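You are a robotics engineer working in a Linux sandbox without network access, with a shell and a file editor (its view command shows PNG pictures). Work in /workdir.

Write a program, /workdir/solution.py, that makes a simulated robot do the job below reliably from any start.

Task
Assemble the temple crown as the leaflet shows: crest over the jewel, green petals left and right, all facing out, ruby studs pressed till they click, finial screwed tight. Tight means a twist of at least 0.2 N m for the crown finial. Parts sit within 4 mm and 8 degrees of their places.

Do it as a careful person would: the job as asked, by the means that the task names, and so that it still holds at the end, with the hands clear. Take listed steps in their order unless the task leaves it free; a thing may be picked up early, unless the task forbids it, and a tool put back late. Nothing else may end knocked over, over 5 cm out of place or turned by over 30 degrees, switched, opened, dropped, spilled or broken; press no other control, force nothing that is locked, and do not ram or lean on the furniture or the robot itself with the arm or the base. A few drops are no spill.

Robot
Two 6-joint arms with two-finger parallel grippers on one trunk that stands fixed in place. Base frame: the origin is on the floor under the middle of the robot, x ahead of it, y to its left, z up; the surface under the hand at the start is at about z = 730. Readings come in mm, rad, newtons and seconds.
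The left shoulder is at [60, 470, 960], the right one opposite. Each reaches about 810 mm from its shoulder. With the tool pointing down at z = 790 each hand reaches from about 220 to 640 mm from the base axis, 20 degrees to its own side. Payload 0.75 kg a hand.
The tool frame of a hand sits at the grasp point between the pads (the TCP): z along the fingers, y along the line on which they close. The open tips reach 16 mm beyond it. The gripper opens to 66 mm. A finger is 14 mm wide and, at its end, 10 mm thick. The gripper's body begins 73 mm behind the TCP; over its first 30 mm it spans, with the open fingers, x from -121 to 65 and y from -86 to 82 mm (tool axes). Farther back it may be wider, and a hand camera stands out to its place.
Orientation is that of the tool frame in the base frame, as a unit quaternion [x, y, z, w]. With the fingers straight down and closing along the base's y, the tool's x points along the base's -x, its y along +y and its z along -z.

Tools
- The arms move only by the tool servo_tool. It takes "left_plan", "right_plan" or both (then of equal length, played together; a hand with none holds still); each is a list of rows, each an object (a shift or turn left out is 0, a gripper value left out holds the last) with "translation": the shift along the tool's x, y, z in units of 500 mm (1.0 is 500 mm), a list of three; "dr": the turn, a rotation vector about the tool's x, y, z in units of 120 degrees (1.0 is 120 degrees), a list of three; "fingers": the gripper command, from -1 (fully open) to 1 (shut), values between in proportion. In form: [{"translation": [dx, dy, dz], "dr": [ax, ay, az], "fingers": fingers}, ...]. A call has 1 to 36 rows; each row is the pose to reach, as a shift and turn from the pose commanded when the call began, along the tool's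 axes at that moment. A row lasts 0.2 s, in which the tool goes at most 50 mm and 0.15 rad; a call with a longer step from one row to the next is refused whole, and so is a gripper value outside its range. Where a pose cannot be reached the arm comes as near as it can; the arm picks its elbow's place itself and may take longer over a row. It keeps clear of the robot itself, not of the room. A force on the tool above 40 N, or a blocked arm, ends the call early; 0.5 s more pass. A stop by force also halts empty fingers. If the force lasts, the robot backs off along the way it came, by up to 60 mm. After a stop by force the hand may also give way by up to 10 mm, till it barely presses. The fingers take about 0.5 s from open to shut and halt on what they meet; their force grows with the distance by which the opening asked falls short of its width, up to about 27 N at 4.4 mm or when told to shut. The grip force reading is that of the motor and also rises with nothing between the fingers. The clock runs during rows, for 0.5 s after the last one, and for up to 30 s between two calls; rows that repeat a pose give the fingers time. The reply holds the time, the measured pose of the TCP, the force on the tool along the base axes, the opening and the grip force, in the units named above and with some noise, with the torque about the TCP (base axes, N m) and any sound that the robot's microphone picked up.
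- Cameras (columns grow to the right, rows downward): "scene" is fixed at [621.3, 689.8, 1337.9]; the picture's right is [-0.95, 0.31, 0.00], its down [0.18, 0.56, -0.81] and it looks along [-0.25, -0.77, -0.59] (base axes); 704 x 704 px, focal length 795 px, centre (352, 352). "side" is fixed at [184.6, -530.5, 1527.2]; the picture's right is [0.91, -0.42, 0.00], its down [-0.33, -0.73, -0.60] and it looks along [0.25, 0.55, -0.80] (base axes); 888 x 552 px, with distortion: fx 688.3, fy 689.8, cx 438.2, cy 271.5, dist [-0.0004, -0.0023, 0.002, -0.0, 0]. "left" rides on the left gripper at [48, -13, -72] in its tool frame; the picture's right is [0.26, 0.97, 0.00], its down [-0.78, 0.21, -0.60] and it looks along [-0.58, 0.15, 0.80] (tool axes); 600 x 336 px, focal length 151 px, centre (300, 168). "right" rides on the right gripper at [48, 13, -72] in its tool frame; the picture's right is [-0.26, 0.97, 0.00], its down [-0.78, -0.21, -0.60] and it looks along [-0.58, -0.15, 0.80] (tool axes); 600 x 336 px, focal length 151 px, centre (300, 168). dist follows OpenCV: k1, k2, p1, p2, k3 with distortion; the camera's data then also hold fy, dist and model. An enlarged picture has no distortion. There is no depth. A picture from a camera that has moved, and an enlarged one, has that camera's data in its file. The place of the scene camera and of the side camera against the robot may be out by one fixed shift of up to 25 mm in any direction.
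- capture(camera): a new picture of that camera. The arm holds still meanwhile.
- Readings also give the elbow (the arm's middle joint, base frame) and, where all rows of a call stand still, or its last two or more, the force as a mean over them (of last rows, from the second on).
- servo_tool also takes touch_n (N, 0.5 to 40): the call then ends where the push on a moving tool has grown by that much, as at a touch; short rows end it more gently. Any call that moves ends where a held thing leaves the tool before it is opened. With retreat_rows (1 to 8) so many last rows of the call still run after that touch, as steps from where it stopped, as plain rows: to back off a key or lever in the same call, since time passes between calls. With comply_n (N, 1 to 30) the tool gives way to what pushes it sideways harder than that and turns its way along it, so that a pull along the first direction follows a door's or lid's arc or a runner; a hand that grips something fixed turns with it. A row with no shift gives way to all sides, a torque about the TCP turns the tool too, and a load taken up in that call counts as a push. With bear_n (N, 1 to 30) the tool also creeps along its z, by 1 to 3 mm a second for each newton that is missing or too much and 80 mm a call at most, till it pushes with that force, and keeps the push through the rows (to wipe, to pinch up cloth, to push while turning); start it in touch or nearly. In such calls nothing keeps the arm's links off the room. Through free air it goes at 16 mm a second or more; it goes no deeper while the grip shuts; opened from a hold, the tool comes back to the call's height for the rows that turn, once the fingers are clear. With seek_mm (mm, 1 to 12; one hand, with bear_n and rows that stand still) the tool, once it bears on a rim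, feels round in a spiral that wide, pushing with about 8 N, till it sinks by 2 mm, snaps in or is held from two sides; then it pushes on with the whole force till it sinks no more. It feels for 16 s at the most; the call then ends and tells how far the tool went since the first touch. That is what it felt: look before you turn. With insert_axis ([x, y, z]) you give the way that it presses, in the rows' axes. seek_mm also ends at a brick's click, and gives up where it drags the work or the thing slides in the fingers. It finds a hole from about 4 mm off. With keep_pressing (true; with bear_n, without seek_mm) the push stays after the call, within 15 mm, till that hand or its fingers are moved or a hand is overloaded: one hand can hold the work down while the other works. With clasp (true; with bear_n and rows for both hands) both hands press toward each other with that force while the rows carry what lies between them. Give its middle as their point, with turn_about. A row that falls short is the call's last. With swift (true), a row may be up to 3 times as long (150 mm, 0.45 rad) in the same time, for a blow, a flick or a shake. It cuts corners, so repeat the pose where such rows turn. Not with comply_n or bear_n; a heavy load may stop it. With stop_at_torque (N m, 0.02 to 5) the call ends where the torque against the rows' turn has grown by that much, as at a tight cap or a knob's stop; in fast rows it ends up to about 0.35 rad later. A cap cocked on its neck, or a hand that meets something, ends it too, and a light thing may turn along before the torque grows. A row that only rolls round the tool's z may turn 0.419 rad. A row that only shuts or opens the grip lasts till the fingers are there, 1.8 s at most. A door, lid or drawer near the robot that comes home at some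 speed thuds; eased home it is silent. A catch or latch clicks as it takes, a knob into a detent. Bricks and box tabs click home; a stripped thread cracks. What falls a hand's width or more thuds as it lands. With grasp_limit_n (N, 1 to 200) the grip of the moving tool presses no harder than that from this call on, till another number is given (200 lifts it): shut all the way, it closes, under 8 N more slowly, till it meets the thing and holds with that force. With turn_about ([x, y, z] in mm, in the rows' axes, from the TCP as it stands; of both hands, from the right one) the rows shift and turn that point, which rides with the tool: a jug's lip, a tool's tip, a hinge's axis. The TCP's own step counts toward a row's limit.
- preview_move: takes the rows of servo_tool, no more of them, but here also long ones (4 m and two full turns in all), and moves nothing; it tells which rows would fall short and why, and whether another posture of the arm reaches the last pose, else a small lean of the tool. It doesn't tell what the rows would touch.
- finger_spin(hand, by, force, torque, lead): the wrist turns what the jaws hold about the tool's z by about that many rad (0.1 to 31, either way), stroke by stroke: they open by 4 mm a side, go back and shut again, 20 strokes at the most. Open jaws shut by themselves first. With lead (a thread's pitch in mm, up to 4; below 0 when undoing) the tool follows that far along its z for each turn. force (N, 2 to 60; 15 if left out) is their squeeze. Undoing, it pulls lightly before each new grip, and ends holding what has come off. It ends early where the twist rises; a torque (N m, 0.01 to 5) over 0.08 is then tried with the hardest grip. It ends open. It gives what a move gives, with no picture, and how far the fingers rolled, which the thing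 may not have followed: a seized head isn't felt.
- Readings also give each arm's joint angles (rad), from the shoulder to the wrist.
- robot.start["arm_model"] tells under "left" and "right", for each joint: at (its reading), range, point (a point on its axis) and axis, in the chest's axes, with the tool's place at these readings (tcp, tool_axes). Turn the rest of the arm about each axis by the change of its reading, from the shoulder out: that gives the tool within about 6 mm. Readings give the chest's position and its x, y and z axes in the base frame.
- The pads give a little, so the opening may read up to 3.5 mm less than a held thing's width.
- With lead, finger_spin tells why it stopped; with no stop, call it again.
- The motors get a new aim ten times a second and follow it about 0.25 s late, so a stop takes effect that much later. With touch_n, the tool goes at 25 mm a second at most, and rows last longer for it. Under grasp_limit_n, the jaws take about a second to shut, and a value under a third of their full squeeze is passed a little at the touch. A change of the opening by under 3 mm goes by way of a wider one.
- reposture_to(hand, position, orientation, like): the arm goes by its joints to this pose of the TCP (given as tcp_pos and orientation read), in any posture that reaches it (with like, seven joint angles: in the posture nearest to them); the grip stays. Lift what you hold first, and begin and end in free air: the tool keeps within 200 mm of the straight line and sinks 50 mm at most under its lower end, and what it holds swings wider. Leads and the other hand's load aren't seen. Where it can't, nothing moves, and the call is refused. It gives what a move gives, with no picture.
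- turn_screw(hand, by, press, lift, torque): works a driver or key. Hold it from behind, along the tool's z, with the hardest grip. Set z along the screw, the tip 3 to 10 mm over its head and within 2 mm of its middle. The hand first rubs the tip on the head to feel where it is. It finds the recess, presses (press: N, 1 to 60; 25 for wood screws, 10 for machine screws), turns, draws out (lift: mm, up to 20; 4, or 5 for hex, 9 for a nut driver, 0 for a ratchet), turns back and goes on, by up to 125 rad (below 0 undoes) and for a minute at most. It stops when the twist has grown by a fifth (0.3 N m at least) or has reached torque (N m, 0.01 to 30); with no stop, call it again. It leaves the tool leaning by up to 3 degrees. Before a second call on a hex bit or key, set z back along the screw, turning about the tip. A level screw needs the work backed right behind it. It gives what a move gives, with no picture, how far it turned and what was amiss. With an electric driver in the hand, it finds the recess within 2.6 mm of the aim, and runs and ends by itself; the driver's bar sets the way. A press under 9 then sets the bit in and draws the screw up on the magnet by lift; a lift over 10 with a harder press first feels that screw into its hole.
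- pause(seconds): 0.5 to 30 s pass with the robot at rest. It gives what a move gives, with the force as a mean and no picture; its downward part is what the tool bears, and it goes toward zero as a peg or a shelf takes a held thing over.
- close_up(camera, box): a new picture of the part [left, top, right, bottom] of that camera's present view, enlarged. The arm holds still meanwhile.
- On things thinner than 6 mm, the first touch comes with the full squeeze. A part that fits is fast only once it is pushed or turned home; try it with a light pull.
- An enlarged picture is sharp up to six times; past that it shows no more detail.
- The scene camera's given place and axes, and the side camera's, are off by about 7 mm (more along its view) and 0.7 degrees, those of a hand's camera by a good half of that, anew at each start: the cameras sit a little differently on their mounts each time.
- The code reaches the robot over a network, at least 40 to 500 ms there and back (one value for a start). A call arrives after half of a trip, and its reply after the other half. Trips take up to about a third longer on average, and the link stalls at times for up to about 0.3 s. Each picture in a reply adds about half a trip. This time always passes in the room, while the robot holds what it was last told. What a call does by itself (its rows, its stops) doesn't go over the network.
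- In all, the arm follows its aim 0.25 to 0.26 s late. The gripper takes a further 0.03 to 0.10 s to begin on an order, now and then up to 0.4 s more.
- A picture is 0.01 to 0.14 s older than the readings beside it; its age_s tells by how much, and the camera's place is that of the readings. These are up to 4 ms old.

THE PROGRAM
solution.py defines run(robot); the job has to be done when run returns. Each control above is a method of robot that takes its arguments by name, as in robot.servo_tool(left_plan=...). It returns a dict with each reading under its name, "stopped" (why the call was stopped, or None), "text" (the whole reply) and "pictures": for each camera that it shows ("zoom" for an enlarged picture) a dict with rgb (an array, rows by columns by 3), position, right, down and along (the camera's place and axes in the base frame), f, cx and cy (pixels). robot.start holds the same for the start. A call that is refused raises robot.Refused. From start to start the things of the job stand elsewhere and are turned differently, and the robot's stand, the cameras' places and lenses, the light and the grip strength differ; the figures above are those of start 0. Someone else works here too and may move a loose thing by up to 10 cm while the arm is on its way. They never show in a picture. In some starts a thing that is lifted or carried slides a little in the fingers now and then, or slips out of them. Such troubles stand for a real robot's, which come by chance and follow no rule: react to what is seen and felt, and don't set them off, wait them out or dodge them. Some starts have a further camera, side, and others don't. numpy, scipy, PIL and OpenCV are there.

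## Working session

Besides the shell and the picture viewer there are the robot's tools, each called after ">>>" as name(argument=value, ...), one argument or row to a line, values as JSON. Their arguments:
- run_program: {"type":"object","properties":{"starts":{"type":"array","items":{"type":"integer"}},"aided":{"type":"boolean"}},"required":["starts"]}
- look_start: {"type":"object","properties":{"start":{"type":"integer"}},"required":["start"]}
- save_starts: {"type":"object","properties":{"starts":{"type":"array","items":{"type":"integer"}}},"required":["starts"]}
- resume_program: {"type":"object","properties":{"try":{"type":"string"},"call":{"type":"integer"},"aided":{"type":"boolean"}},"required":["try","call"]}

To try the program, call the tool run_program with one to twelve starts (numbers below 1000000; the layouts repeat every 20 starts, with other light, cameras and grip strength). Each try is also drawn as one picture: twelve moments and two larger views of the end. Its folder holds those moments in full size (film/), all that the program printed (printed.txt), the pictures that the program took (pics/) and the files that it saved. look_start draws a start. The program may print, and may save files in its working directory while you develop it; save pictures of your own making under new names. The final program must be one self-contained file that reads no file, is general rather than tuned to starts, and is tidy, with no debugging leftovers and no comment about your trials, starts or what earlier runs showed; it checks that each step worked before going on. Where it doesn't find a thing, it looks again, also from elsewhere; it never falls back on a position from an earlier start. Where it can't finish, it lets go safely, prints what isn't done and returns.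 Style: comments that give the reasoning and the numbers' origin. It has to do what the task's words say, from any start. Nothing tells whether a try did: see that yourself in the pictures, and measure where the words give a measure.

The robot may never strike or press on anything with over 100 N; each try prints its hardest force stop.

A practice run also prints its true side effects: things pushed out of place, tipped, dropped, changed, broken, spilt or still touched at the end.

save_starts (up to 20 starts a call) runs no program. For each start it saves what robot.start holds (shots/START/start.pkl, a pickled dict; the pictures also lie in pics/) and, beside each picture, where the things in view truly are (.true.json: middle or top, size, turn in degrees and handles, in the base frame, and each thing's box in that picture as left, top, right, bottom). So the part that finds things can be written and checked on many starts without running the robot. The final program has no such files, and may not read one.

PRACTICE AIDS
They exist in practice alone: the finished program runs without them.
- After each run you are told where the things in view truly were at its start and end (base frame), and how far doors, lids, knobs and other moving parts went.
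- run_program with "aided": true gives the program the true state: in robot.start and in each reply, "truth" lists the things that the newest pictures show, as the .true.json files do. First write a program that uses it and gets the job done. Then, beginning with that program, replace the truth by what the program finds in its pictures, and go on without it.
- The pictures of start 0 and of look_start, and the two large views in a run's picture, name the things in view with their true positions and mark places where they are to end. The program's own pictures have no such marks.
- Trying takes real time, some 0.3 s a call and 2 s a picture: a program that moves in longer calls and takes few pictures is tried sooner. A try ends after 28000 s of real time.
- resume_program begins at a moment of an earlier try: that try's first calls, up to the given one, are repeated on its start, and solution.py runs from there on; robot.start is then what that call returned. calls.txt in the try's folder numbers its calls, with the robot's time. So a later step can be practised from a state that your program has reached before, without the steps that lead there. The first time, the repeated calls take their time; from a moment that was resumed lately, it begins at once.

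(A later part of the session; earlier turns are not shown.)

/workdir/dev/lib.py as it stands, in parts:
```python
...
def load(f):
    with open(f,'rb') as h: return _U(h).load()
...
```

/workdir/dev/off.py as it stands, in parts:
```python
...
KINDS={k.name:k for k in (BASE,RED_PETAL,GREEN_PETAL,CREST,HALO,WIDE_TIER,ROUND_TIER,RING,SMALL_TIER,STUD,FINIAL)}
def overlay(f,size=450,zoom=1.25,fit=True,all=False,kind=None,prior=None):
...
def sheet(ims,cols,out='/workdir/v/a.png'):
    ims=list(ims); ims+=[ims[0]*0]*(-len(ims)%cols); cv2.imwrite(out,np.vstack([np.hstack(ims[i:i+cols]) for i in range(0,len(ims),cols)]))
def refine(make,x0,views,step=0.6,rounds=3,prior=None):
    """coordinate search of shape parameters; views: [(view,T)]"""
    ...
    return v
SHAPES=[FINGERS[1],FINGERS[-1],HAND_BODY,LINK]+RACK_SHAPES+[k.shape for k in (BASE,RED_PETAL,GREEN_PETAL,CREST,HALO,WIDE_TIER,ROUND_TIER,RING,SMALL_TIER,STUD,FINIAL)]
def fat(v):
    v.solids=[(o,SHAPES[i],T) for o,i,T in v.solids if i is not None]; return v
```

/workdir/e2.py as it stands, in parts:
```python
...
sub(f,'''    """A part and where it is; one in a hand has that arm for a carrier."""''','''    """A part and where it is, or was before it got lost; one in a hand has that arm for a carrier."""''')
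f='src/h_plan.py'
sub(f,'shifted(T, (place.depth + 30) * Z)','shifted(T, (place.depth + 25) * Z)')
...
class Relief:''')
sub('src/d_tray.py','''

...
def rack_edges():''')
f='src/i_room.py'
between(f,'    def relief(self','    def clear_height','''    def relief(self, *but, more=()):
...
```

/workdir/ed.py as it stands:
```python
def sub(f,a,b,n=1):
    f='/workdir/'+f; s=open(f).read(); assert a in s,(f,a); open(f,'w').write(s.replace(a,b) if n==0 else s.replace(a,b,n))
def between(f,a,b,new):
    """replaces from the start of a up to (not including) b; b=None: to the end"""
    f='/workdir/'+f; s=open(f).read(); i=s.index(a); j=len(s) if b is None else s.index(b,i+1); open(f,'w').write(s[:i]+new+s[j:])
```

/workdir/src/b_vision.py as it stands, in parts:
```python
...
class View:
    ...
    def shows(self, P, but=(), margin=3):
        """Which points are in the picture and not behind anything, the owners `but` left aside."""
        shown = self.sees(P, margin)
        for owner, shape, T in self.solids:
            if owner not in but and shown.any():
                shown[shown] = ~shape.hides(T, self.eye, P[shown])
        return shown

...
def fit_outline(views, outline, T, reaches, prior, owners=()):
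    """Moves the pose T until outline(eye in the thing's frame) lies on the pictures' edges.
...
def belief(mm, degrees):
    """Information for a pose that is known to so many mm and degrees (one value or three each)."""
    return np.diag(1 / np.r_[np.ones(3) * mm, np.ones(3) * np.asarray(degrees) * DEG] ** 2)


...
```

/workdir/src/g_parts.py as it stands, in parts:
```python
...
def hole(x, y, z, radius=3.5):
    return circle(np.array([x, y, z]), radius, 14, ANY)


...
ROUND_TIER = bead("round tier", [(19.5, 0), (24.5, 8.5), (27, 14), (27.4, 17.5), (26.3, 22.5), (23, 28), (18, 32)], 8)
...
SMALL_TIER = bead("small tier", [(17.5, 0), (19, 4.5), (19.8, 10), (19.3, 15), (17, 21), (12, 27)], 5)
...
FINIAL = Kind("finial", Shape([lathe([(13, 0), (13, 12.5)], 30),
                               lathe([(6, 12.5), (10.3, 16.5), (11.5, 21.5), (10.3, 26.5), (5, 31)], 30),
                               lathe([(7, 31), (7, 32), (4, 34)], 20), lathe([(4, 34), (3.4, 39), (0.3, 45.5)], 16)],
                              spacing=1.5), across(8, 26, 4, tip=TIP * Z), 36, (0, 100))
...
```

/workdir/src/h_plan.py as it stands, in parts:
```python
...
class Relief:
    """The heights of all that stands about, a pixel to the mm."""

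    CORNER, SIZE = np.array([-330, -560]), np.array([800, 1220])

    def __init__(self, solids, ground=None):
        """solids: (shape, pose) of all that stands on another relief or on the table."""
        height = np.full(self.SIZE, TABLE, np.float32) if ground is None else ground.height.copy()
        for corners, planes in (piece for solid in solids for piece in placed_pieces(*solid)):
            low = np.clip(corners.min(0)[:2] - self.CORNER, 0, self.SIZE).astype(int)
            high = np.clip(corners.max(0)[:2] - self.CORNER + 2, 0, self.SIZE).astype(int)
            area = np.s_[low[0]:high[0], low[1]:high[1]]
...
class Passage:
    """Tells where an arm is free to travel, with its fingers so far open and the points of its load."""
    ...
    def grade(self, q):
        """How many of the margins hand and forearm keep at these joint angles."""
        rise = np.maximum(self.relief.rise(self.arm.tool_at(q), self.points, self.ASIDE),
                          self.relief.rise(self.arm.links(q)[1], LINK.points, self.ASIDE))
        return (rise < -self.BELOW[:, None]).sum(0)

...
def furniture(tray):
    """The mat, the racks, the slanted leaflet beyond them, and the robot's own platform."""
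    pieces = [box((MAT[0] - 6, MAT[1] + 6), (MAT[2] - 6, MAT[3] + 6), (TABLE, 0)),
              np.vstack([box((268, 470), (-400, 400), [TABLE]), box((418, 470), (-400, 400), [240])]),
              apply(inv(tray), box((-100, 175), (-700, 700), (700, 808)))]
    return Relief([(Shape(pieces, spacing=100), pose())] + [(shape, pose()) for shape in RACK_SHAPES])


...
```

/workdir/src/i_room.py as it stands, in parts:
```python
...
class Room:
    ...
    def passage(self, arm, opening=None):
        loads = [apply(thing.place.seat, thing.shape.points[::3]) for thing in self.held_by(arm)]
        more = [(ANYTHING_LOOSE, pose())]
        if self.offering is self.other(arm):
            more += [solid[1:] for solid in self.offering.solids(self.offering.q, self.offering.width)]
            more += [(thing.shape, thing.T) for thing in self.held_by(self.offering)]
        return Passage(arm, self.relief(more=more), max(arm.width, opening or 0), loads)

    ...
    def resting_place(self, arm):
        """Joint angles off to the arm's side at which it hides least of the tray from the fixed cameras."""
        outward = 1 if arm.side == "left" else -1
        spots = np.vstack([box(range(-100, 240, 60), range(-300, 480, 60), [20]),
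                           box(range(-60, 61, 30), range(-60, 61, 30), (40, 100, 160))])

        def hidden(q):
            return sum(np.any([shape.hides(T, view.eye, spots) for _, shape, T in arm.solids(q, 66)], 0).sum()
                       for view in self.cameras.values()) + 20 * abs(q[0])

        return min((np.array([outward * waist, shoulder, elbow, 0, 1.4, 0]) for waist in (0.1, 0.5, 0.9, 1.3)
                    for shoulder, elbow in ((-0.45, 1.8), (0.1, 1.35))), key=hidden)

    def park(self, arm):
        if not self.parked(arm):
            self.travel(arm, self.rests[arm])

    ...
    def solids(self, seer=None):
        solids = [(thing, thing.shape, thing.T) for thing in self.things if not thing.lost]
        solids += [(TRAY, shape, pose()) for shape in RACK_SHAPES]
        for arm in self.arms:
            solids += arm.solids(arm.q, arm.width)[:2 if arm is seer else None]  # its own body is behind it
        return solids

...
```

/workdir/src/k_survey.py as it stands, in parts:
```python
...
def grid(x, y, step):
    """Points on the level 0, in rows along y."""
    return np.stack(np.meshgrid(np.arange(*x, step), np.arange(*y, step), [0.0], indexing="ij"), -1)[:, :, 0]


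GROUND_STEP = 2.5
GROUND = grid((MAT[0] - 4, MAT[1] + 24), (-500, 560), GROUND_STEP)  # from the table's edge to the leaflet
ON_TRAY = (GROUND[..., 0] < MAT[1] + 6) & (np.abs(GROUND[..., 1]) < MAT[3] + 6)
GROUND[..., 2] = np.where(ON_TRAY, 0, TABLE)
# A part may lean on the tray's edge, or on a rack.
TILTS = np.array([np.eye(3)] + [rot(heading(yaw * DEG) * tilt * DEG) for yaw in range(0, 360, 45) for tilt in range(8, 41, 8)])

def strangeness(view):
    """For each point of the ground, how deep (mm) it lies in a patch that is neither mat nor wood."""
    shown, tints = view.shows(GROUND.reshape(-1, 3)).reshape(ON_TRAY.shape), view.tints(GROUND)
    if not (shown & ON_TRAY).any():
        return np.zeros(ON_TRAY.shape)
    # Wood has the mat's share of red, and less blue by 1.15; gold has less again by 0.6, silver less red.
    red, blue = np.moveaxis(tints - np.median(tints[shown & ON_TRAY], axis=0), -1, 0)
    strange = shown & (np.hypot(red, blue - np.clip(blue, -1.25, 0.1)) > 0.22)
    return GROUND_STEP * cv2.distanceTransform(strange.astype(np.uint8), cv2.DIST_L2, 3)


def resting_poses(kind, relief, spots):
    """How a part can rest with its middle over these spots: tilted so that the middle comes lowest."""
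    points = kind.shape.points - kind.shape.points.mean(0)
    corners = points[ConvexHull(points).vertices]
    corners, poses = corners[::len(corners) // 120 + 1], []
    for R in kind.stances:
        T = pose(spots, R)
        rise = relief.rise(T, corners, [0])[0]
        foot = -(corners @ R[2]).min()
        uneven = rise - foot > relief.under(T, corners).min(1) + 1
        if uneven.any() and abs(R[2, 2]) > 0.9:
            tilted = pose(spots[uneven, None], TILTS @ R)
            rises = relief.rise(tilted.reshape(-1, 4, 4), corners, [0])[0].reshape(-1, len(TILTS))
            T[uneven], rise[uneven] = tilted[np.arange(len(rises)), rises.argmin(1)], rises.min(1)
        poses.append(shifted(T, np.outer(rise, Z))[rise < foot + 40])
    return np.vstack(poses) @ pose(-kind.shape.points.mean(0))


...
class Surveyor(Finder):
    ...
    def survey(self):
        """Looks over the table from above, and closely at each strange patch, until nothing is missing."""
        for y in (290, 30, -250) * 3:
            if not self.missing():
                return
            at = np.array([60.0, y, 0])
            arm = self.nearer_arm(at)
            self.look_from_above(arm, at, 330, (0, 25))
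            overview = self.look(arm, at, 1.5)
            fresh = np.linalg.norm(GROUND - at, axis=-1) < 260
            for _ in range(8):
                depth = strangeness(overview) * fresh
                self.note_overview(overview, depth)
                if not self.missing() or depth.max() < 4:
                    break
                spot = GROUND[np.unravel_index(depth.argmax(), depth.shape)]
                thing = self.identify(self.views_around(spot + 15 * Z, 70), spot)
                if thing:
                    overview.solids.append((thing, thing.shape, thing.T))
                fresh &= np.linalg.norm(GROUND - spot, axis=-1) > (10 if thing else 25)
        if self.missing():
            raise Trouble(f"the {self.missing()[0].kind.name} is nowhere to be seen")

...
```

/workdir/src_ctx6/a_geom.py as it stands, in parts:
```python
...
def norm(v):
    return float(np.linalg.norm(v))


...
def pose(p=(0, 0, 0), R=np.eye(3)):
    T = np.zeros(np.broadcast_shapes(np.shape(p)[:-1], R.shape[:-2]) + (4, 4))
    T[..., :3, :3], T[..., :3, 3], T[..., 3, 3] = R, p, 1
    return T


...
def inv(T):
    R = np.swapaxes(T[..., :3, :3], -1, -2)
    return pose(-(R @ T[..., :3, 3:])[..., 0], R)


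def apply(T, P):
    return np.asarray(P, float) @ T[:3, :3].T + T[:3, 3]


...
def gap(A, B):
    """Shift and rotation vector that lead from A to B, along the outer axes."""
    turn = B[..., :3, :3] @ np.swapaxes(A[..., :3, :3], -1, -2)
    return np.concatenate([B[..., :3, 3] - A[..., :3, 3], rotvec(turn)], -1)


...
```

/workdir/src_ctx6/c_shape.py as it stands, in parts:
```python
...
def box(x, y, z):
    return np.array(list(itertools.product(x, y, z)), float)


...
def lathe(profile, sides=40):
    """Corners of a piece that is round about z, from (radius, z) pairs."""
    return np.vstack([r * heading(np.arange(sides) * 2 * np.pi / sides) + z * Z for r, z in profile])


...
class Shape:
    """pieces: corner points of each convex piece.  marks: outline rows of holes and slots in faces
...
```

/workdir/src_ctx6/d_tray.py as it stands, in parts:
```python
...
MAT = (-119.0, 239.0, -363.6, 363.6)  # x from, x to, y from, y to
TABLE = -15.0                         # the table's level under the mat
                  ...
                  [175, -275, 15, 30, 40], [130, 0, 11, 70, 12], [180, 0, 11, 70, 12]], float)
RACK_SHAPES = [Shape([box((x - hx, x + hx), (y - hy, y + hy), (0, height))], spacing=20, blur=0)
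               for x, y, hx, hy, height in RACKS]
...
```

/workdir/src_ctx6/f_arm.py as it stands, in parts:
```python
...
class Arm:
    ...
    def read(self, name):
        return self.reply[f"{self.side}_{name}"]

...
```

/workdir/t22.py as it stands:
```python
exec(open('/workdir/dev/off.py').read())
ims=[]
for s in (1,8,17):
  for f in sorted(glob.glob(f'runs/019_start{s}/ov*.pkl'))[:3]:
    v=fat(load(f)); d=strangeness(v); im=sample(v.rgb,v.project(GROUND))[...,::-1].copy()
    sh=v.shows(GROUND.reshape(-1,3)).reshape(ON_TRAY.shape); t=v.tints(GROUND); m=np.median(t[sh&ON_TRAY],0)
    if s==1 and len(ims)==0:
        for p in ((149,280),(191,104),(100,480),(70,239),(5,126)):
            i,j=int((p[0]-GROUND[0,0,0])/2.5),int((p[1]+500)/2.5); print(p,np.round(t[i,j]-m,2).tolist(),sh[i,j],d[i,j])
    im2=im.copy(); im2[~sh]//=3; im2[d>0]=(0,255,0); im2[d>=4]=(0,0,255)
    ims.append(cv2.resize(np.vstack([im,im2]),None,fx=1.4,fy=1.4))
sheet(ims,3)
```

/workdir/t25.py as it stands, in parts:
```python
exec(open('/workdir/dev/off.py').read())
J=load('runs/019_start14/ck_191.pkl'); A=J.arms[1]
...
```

View /workdir/v/a.png

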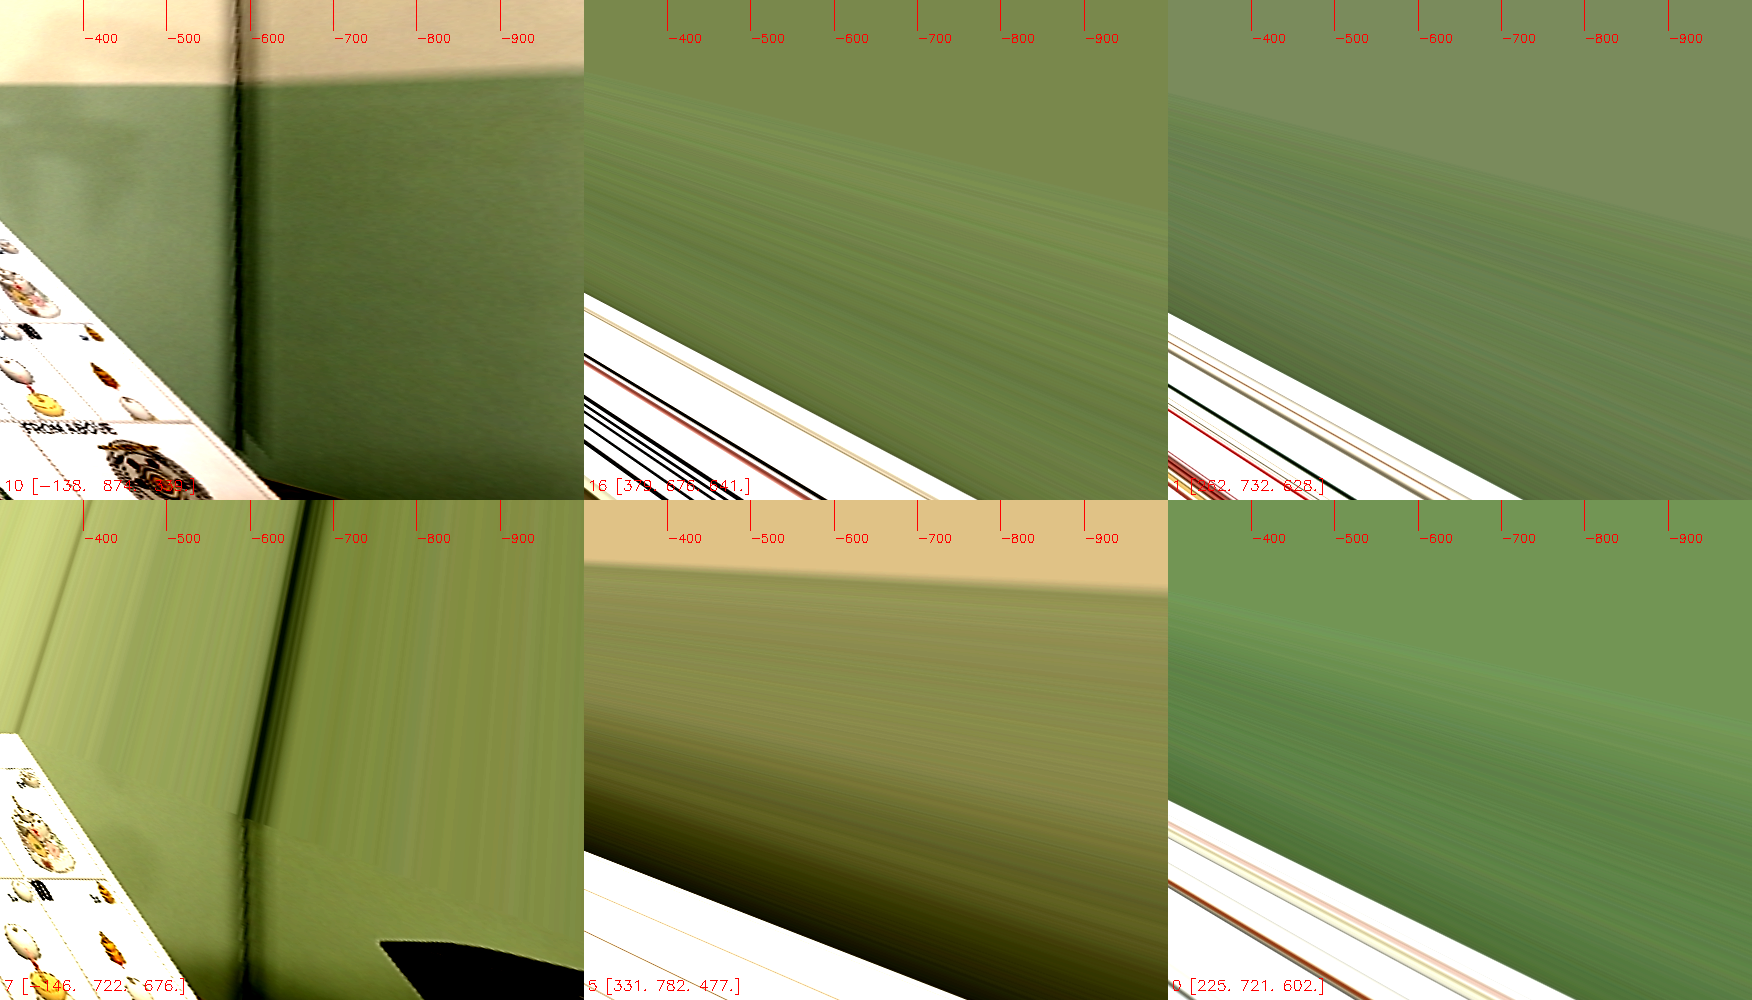

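```bash
cd /workdir; python3 - <<'E'
from ed import *
sub('src/h_plan.py','np.array([-330, -560]), np.array([800, 1220])','np.array([-330, -660]), np.array([800, 1320])')
sub('src/h_plan.py','''"""The mat, the racks, the slanted leaflet beyond them, and the robot's own platform."""''','''"""The mat, the racks, the slanted leaflet beyond them, the corner's walls, and the robot's own platform."""''')
sub('src/h_plan.py','''              apply(inv(tray), box(''','''              box((-330, 470), (-660, -640), (TABLE, 900)), box((460, 470), (-660, 660), (TABLE, 900)),
              apply(inv(tray), box(''')
between('src/i_room.py','        return min((np.array([outward','    def park(','''        rests = np.array([[outward * waist, shoulder, elbow, 0, 1.4, 0] for waist in (-0.1, 0.1, 0.5, 0.9, 1.3)
                          for shoulder, elbow in ((-0.45, 1.8), (0.1, 1.35))])
        return min(rests[self.passage(arm).grade(rests) == len(Passage.ASIDE)], key=hidden)

''')
between('src/k_survey.py','GROUND_STEP = 2.5','# A part may lean','''GROUND_STEP = 2.5
GROUND = grid((MAT[0] - 4, MAT[1] + 24), (-415, 600), GROUND_STEP)  # from the table's edges to the leaflet
BEYOND_MAT = np.maximum(np.maximum(MAT[0] - GROUND[..., 0], GROUND[..., 0] - MAT[1]), np.abs(GROUND[..., 1]) - MAT[3])
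GROUND[BEYOND_MAT > 6] += TABLE * Z
''')
between('src/k_survey.py','def strangeness','def resting_poses','''def strangeness(view):
    """For each point of the ground, how deep (mm) it lies in a patch that hasn't the ground's colour."""
    shown, tints = view.shows(GROUND.reshape(-1, 3)).reshape(BEYOND_MAT.shape), view.tints(GROUND)
    strange = np.zeros(shown.shape, bool)
    # Gold and silver differ from the wood's tint by 0.4 and more, and from the mat's by 0.6.
    for ground, enough in ((shown & (BEYOND_MAT < -2), 0.35), (shown & (BEYOND_MAT > 2), 0.25)):
        if ground.any():
            strange |= ground & (np.linalg.norm(tints - np.median(tints[ground], axis=0), axis=-1) > enough)
    return GROUND_STEP * cv2.distanceTransform(strange.astype(np.uint8), cv2.DIST_L2, 3)


''')
sub('src/k_survey.py','depth.max() < 4','depth.max() < 4.5')
sub('t22.py','ON_TRAY.shape); t=v.tints(GROUND); m=np.median(t[sh&ON_TRAY],0)','BEYOND_MAT.shape)')
between('t22.py','    if s==1 and','    im2=im','')
sub('t22.py','d>=4]','d>=4.5]')
sub('t22.py','(1,8,17)','(3,8,17,10)')
E
rm -f v/a.png; python3 t22.py
```

```text
(no output)
```

View /workdir/v/a.png

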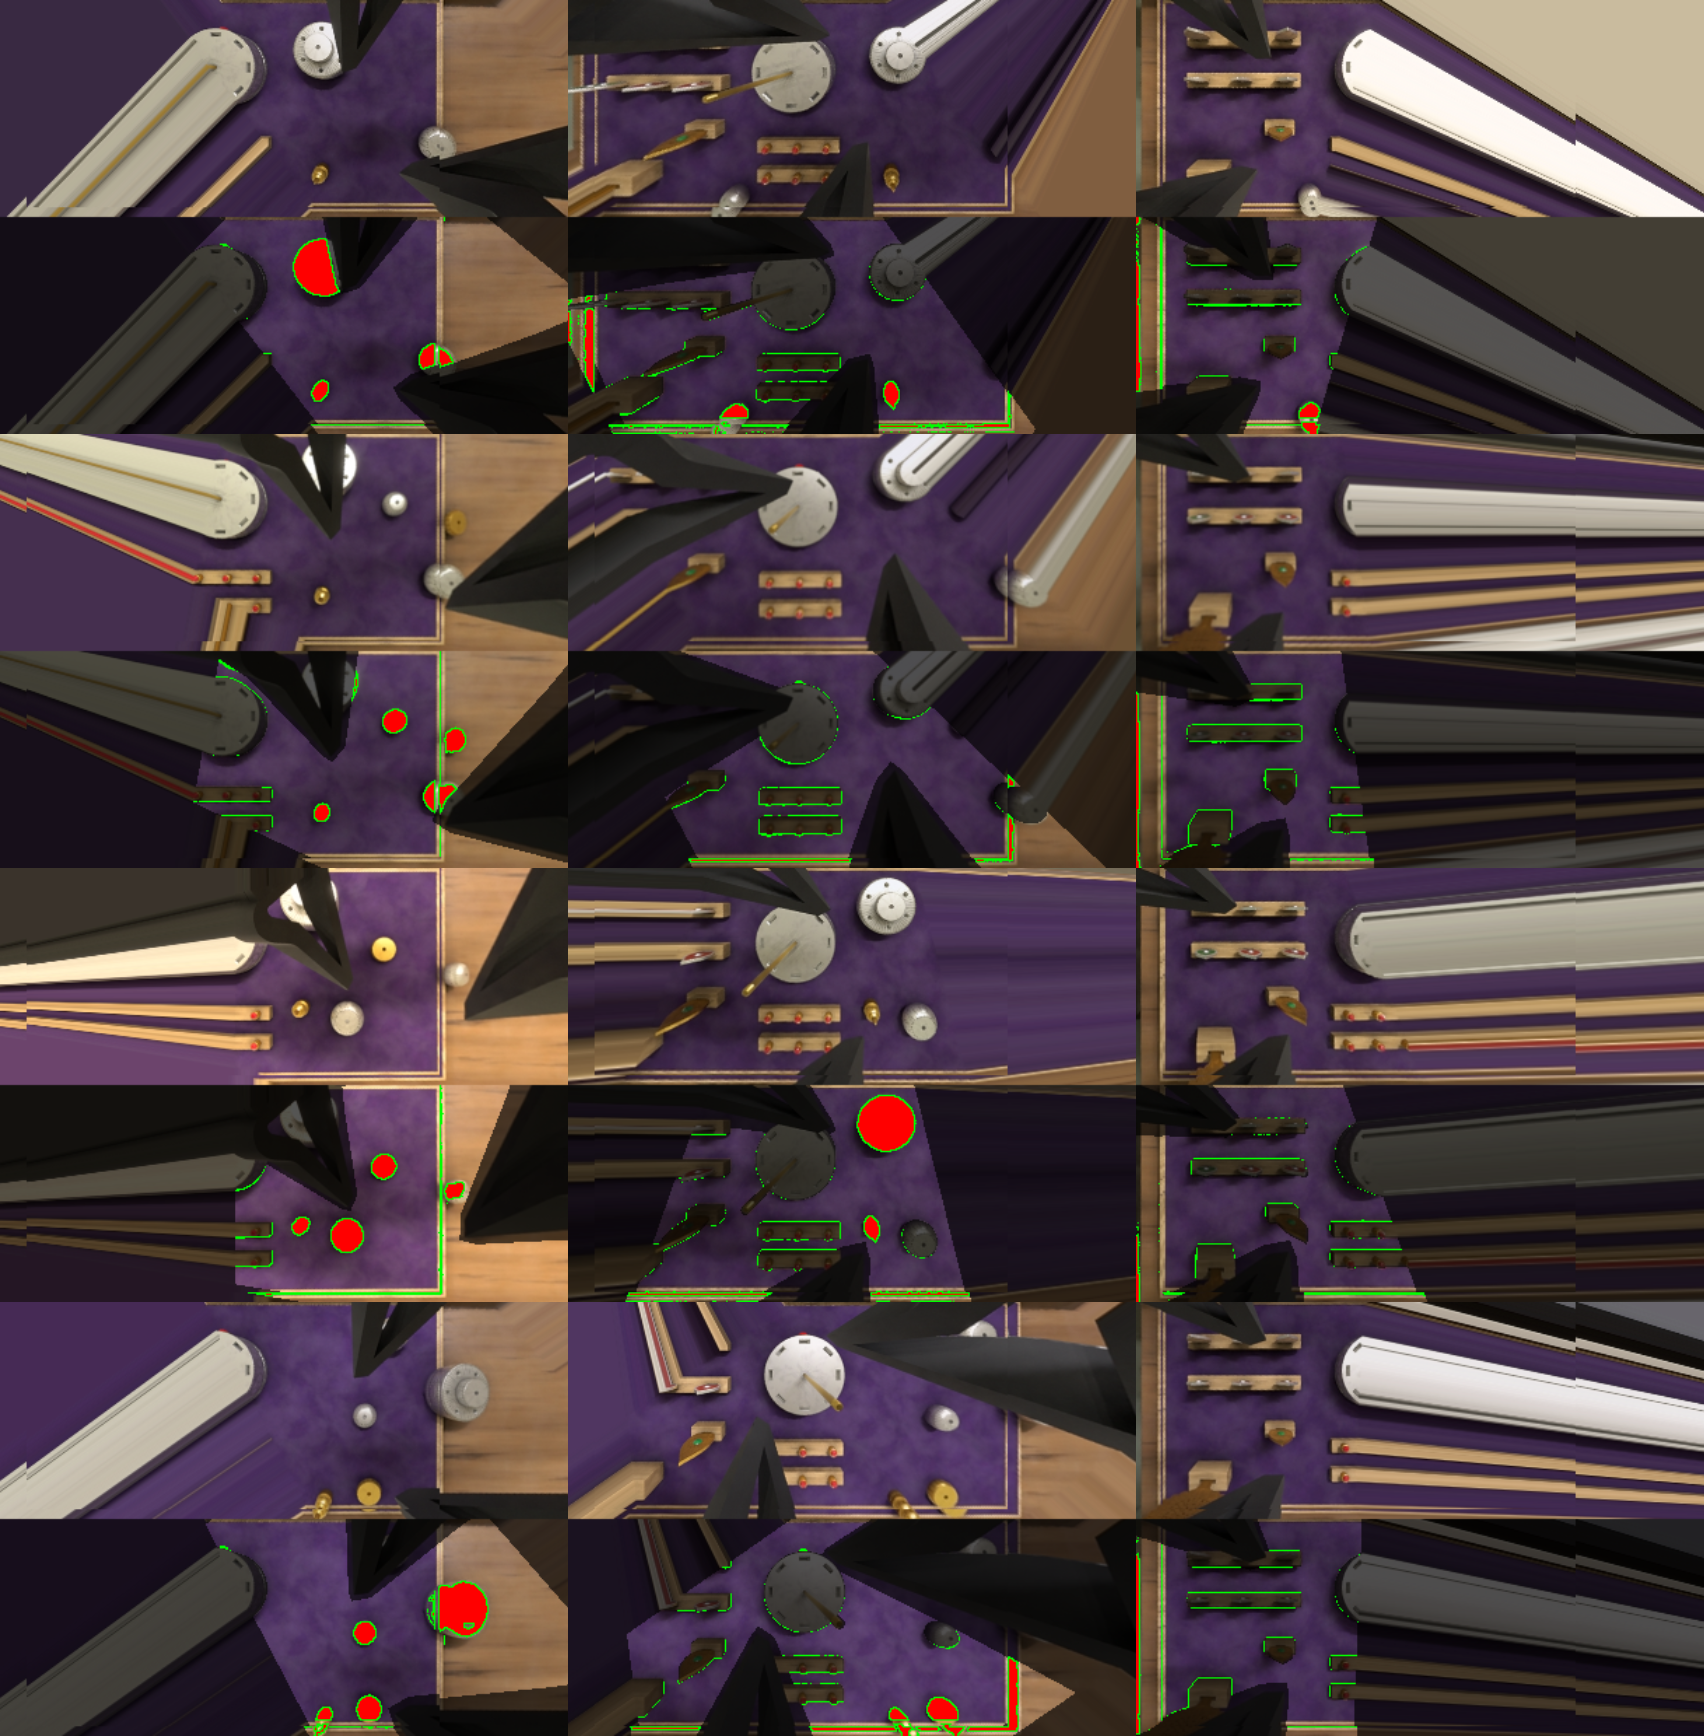

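```bash
cd /workdir; python3 - <<'E'
from ed import *
sub('src/d_tray.py','''RACK_SHAPES = [''','''SLAB = Shape([box((MAT[0] - 6, MAT[1] + 6), (MAT[2] - 6, MAT[3] + 6), (TABLE, 0))], spacing=100, blur=0)
RACK_SHAPES = [''')
sub('src/h_plan.py','''pieces = [box((MAT[0] - 6, MAT[1] + 6), (MAT[2] - 6, MAT[3] + 6), (TABLE, 0)),
              np.vstack(''','''pieces = [np.vstack(''')
sub('src/h_plan.py','[(Shape(pieces, spacing=100), pose())] + [(shape, pose()) for shape in RACK_SHAPES]','[(shape, pose()) for shape in [Shape(pieces, spacing=100), SLAB] + RACK_SHAPES]')
sub('src/i_room.py','for shape in RACK_SHAPES]','for shape in RACK_SHAPES + [SLAB]]')
sub('src/k_survey.py','(-415, 600)','(-400, 600)')
sub('dev/hooks.py','STUD,FINIAL)]','STUD,FINIAL)]+[SLAB]')
sub('dev/off.py','''STUD,FINIAL)]
def fat''','''STUD,FINIAL)]+[SLAB]
def fat''')
E
rm -f v/a.png; cat > t26.py <<'E'
exec(open('/workdir/dev/off.py').read())
def cases(pattern,least=0.45):
    for f in sorted(glob.glob(pattern)):
        vs,spot,known,found=load(f); b=max(found,key=lambda x:(x[3]-0.3)*np.sqrt(x[2]))
        if b[3]>least: yield f,[fat(v) for v in vs],KINDS[b[0]],b[1]
if __name__=='__main__':
  ims=[]
  for f,vs,k,T in cases('runs/019_start*/id*.pkl'):
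    if k not in (ROUND_TIER,SMALL_TIER): continue
    fits=[fit_outline([v],k.shape.outline,T,(5,3,2),belief(1,0.5)) for v in vs]
    print(f[9:],k.name,T[2,2].round(),[(round(x.share,2),gap(T,x.T)[:3].round(1).tolist()) for x in fits])
    if len(ims)<16 and len(vs)==4:
        for v,x in zip(vs,fits): v.things=[(k.name,x.T)]; ims.append(overlay(v,420,1.05,False))
  sheet(ims,4)
E
python3 t26.py
```

```text
start1/id0052.pkl round tier 1.0 [(np.float64(0.87), [-0.3, -0.1, 1.0]), (np.float64(0.78), [0.5, 0.5, 2.1]), (np.float64(0.76), [0.1, 0.1, 0.7]), (np.float64(0.73), [0.2, 0.0, -0.0])]
start1/id0058.pkl small tier -1.0 [(np.float64(0.91), [-0.2, 0.1, -0.2]), (np.float64(0.95), [-0.2, 0.7, 1.1]), (np.float64(0.2), [0.7, 0.2, -0.5]), (np.float64(0.58), [-0.3, -0.1, -0.1])]
start1/id0114.pkl small tier -1.0 [(np.float64(0.93), [-0.2, 0.5, -0.6]), (np.float64(0.88), [0.0, 0.1, 0.7]), (np.float64(0.2), [-0.1, 0.4, -0.2]), (np.float64(0.44), [-0.2, 0.1, -0.1])]
start10/id0050.pkl small tier 1.0 [(np.float64(0.88), [-0.6, 0.3, 2.1]), (np.float64(0.75), [1.6, 0.7, 2.1]), (np.float64(0.74), [0.1, -0.3, -0.2]), (np.float64(0.61), [0.0, 0.0, 0.4])]
start10/id0116.pkl round tier 1.0 [(np.float64(0.88), [0.0, -0.1, 0.1]), (np.float64(0.89), [-0.5, 0.7, 0.4]), (np.float64(0.75), [0.0, -0.4, -0.1]), (np.float64(0.52), [0.2, 0.6, 0.1])]
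start14/id0052.pkl round tier -1.0 [(np.float64(0.84), [-0.7, -0.3, 0.3]), (np.float64(0.83), [-0.7, -0.2, -0.7]), (np.float64(0.78), [-0.1, 0.1, -0.0]), (np.float64(0.76), [-0.2, 0.5, 0.7])]
start14/id0058.pkl small tier 1.0 [(np.float64(0.81), [-0.1, -0.2, 1.6]), (np.float64(0.78), [-0.1, 1.1, 1.8]), (np.float64(0.66), [0.1, 0.2, -0.2]), (np.float64(0.67), [0.1, -0.3, -0.1])]
start17/id0045.pkl round tier 1.0 [(np.float64(0.86), [-0.1, 0.5, 0.9]), (np.float64(0.85), [0.4, 0.3, 1.6]), (np.float64(0.78), [-0.3, 0.1, 0.1])]
start17/id0050.pkl small tier 1.0 [(np.float64(0.65), [0.3, 0.9, 1.7]), (np.float64(0.8), [0.0, 1.8, 2.2]), (np.float64(0.73), [0.1, 0.2, -0.3])]
start3/id0052.pkl round tier 1.0 [(np.float64(0.89), [-0.1, 0.4, -0.8]), (np.float64(0.81), [-0.3, 1.1, -0.1]), (np.float64(0.63), [0.3, -0.2, -0.0]), (np.float64(0.77), [0.3, -0.2, 0.1])]
start3/id0058.pkl round tier 1.0 [(np.float64(0.88), [0.2, 0.2, -0.0]), (np.float64(0.85), [-0.0, -0.1, 0.1]), (0.0, [0.0, 0.0, 0.0]), (np.float64(0.76), [0.6, -0.8, 0.5])]
start3/id0067.pkl small tier 1.0 [(np.float64(0.88), [-0.0, 0.1, 2.6]), (np.float64(0.79), [-0.8, -0.5, 2.4]), (np.float64(0.54), [-0.3, -0.2, -0.4]), (np.float64(0.62), [-0.2, -0.0, 0.0])]
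start3/id0073.pkl small tier 1.0 [(np.float64(0.88), [0.2, 0.5, 2.5]), (np.float64(0.78), [-0.9, -0.3, 2.0]), (np.float64(0.59), [-0.2, -0.3, -0.4]), (np.float64(0.67), [-0.2, -0.0, 0.0])]
start3/id0079.pkl small tier 1.0 [(np.float64(0.82), [-0.2, 0.6, 2.8]), (np.float64(0.73), [-0.7, -0.3, 1.9]), (np.float64(0.55), [-0.1, -0.2, -0.3]), (np.float64(0.6), [-0.2, -0.1, 0.2])]
start3/id0146.pkl small tier 1.0 [(np.float64(0.86), [1.0, -0.7, 2.3]), (np.float64(0.74), [-0.4, 0.4, 1.6]), (np.float64(0.57), [-0.2, -0.2, -0.4]), (np.float64(0.6), [-0.4, -0.0, 0.2])]
start3/id0152.pkl small tier 1.0 [(np.float64(0.84), [-0.2, 0.4, 2.5]), (np.float64(0.79), [-0.9, 0.2, 1.8]), (np.float64(0.52), [-0.3, -0.0, -0.6]), (np.float64(0.6), [-0.4, 0.1, -0.1])]
start3/id0214.pkl small tier 1.0 [(np.float64(0.91), [0.1, 0.3, 2.5]), (np.float64(0.79), [-0.3, -1.4, 2.3]), (np.float64(0.54), [-0.4, -0.3, -0.2]), (np.float64(0.61), [-0.4, -0.1, 0.1])]
start3/id0220.pkl small tier 1.0 [(np.float64(0.87), [0.0, 0.3, 2.4]), (np.float64(0.79), [-1.0, -0.1, 2.1]), (np.float64(0.53), [-0.2, -0.1, -0.4]), (np.float64(0.63), [-0.2, 0.0, 0.1])]
start8/id0046.pkl round tier 1.0 [(np.float64(0.74), [0.4, 1.0, 1.5]), (np.float64(0.84), [-0.6, -0.2, 2.1]), (np.float64(0.76), [-0.2, 0.3, -0.3])]
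start8/id0052.pkl small tier 1.0 [(np.float64(0.77), [-0.0, -0.6, 2.5]), (np.float64(0.74), [0.1, 1.6, 2.2]), (np.float64(0.53), [0.3, -0.8, 0.7]), (np.float64(0.72), [-0.3, -0.2, 0.5])]
start8/id0112.pkl small tier 1.0 [(np.float64(0.88), [0.1, -0.1, 2.6]), (np.float64(0.66), [0.0, 1.4, 2.6]), (np.float64(0.56), [0.2, -0.9, 0.8]), (np.float64(0.71), [-0.4, -0.5, 1.4])]
start8/id0163.pkl small tier 1.0 [(np.float64(0.81), [0.3, 1.0, 2.5]), (np.float64(0.67), [-0.6, -0.3, 2.5]), (np.float64(0.56), [0.5, -0.9, 0.8])]
```

View /workdir/v/a.png

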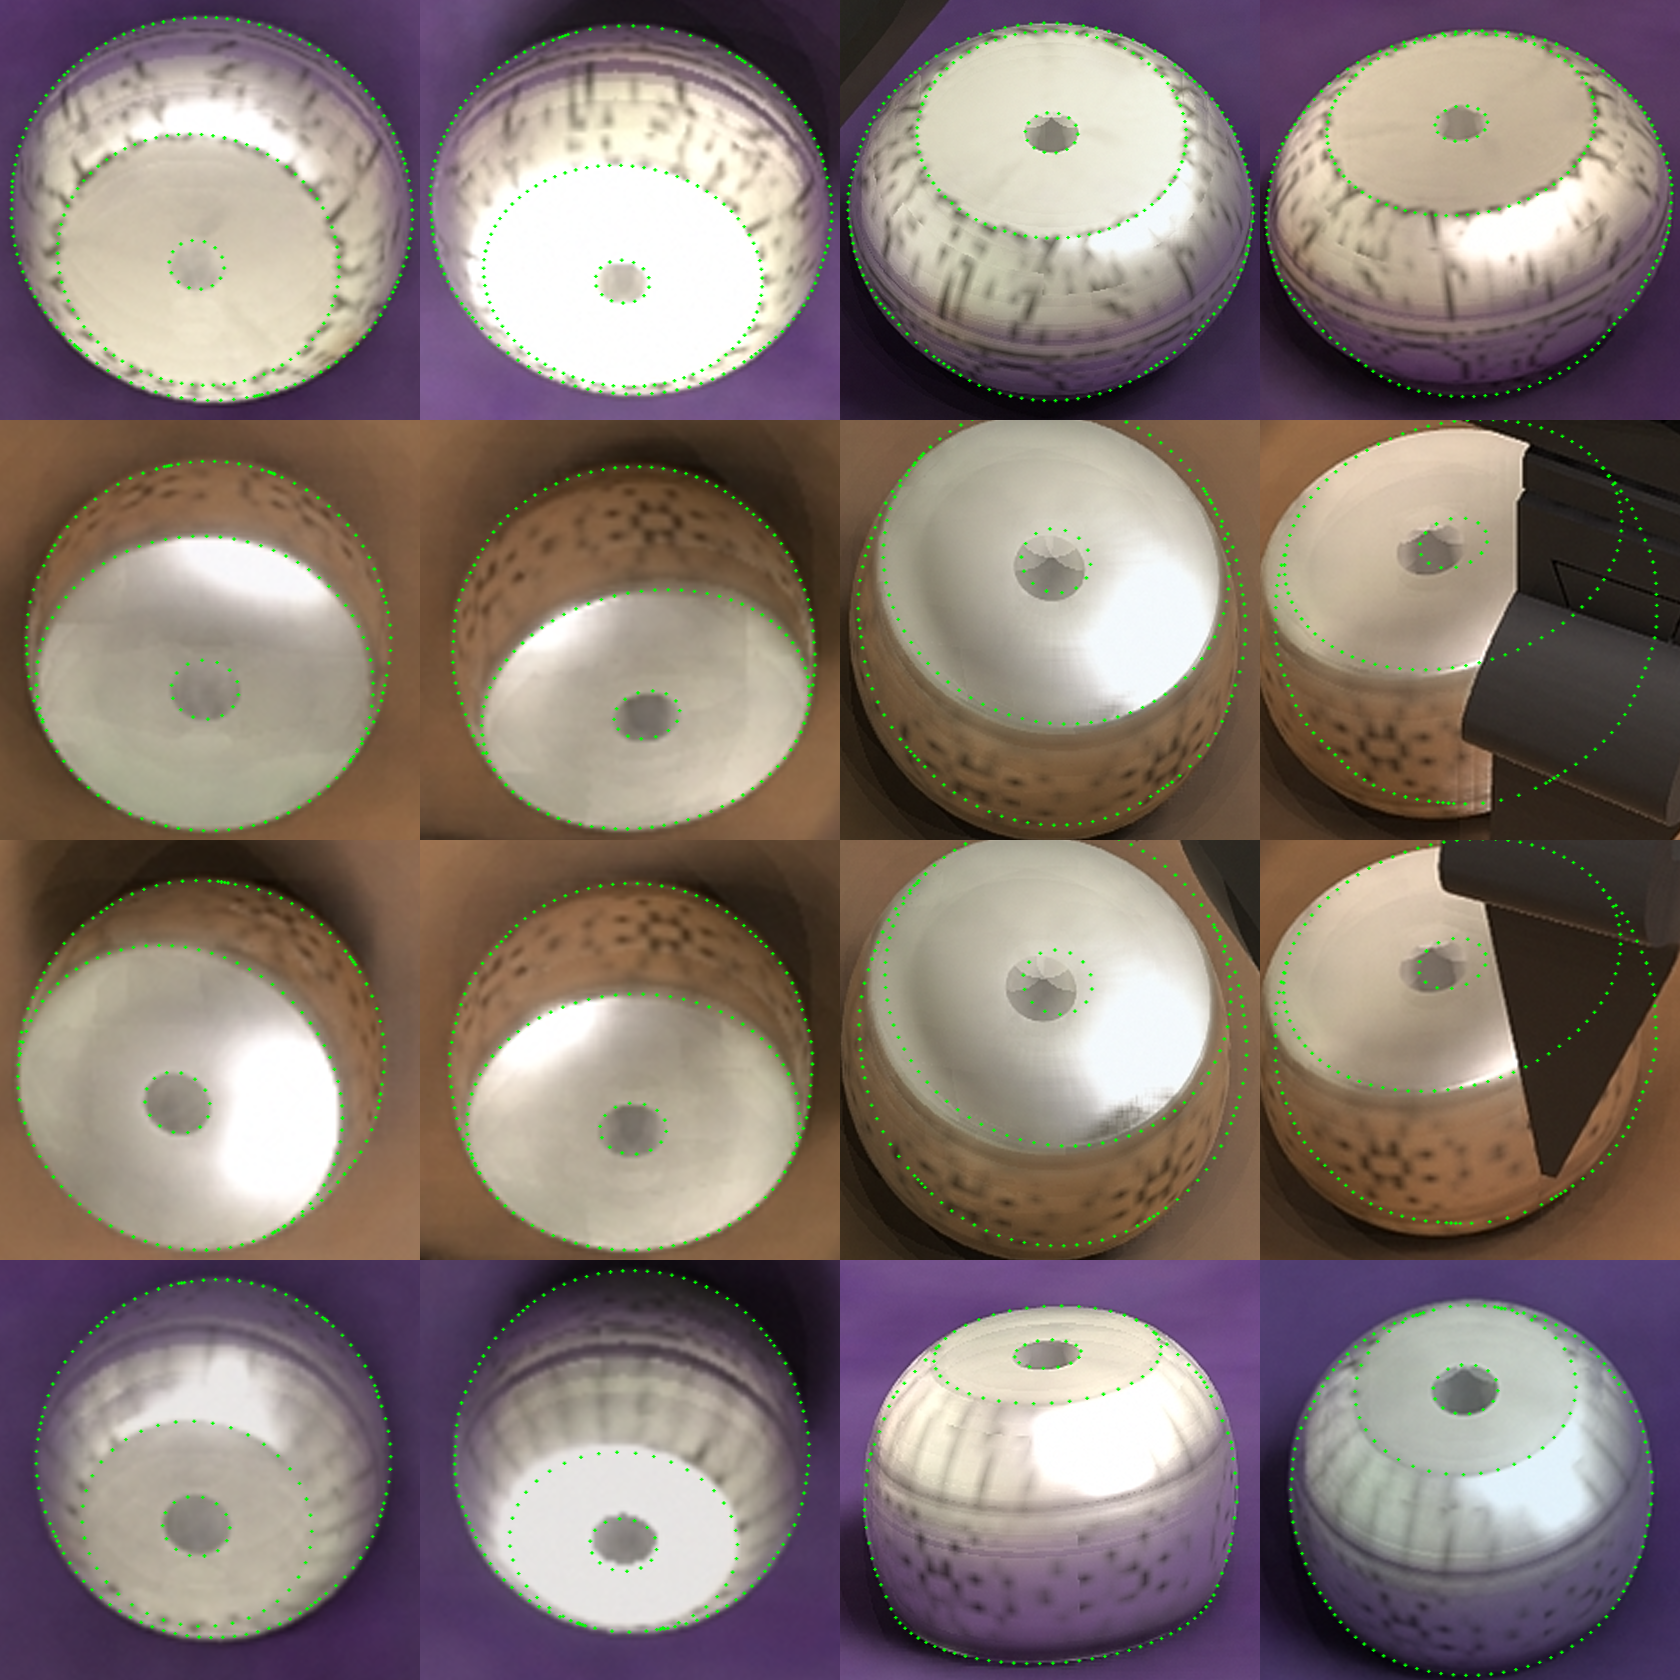

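```bash
cd /workdir; cat > t27.py <<'E'
import sys
exec(open('/workdir/t26.py').read().split("if __name__")[0])
k0={'r':ROUND_TIER,'s':SMALL_TIER}[sys.argv[1]]
V=[];seen={}
for f,vs,k,T in cases('runs/019_start*/id*.pkl'):
    s=f.split('/')[1]
    if k is k0 and seen.setdefault(s,0)<(2 if T[2,2]<0 else 1):
        seen[s]+=1
        for v in vs:
            x=fit_outline([v],k.shape.outline,T,(14,10,7,5,3,2),belief(1.5,0.5))
            if x.share>0.55: V.append((v,x.T))
print(len(V))
if k0 is ROUND_TIER: zs=[0,4,9,14,18,23,28,32]; x0=[19.5,22,24.7,27,27.4,26.1,23,18,3.5]
else: zs=[0,2,5,10,15,20,24,27]; x0=[17.5,18.2,19.1,19.8,19.3,17.4,14.6,12,3.5]
def make(x): return Shape([lathe(list(zip(x[:-1],zs)))],np.vstack([hole(0,0,0,x[-1]),hole(0,0,zs[-1],x[-1])]))
refine(make,x0,V,0.4,3,belief(0.5,0.5))
E
(python3 t27.py r > /tmp/r.out &  python3 t27.py s > /tmp/s.out; wait); cat /tmp/r.out /tmp/s.out
```

```text
21
[19.5, 22.4, 25.5, 27.4, 27.4, 26.1, 23.0, 18.0, 3.5] 0.736
[19.5, 21.96, 25.5, 27.18, 27.18, 26.1, 23.22, 18.0, 3.5] 0.764
[19.26, 21.96, 25.5, 27.18, 27.18, 26.1, 23.22, 18.0, 3.5] 0.773
26
[17.5, 18.2, 19.1, 19.8, 19.3, 17.8, 15.0, 12.0, 3.5] 0.759
[17.28, 18.2, 19.1, 19.8, 19.52, 18.02, 15.22, 12.0, 3.5] 0.795
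[17.28, 18.32, 19.1, 19.8, 19.52, 18.02, 15.22, 12.12, 3.5] 0.804
```

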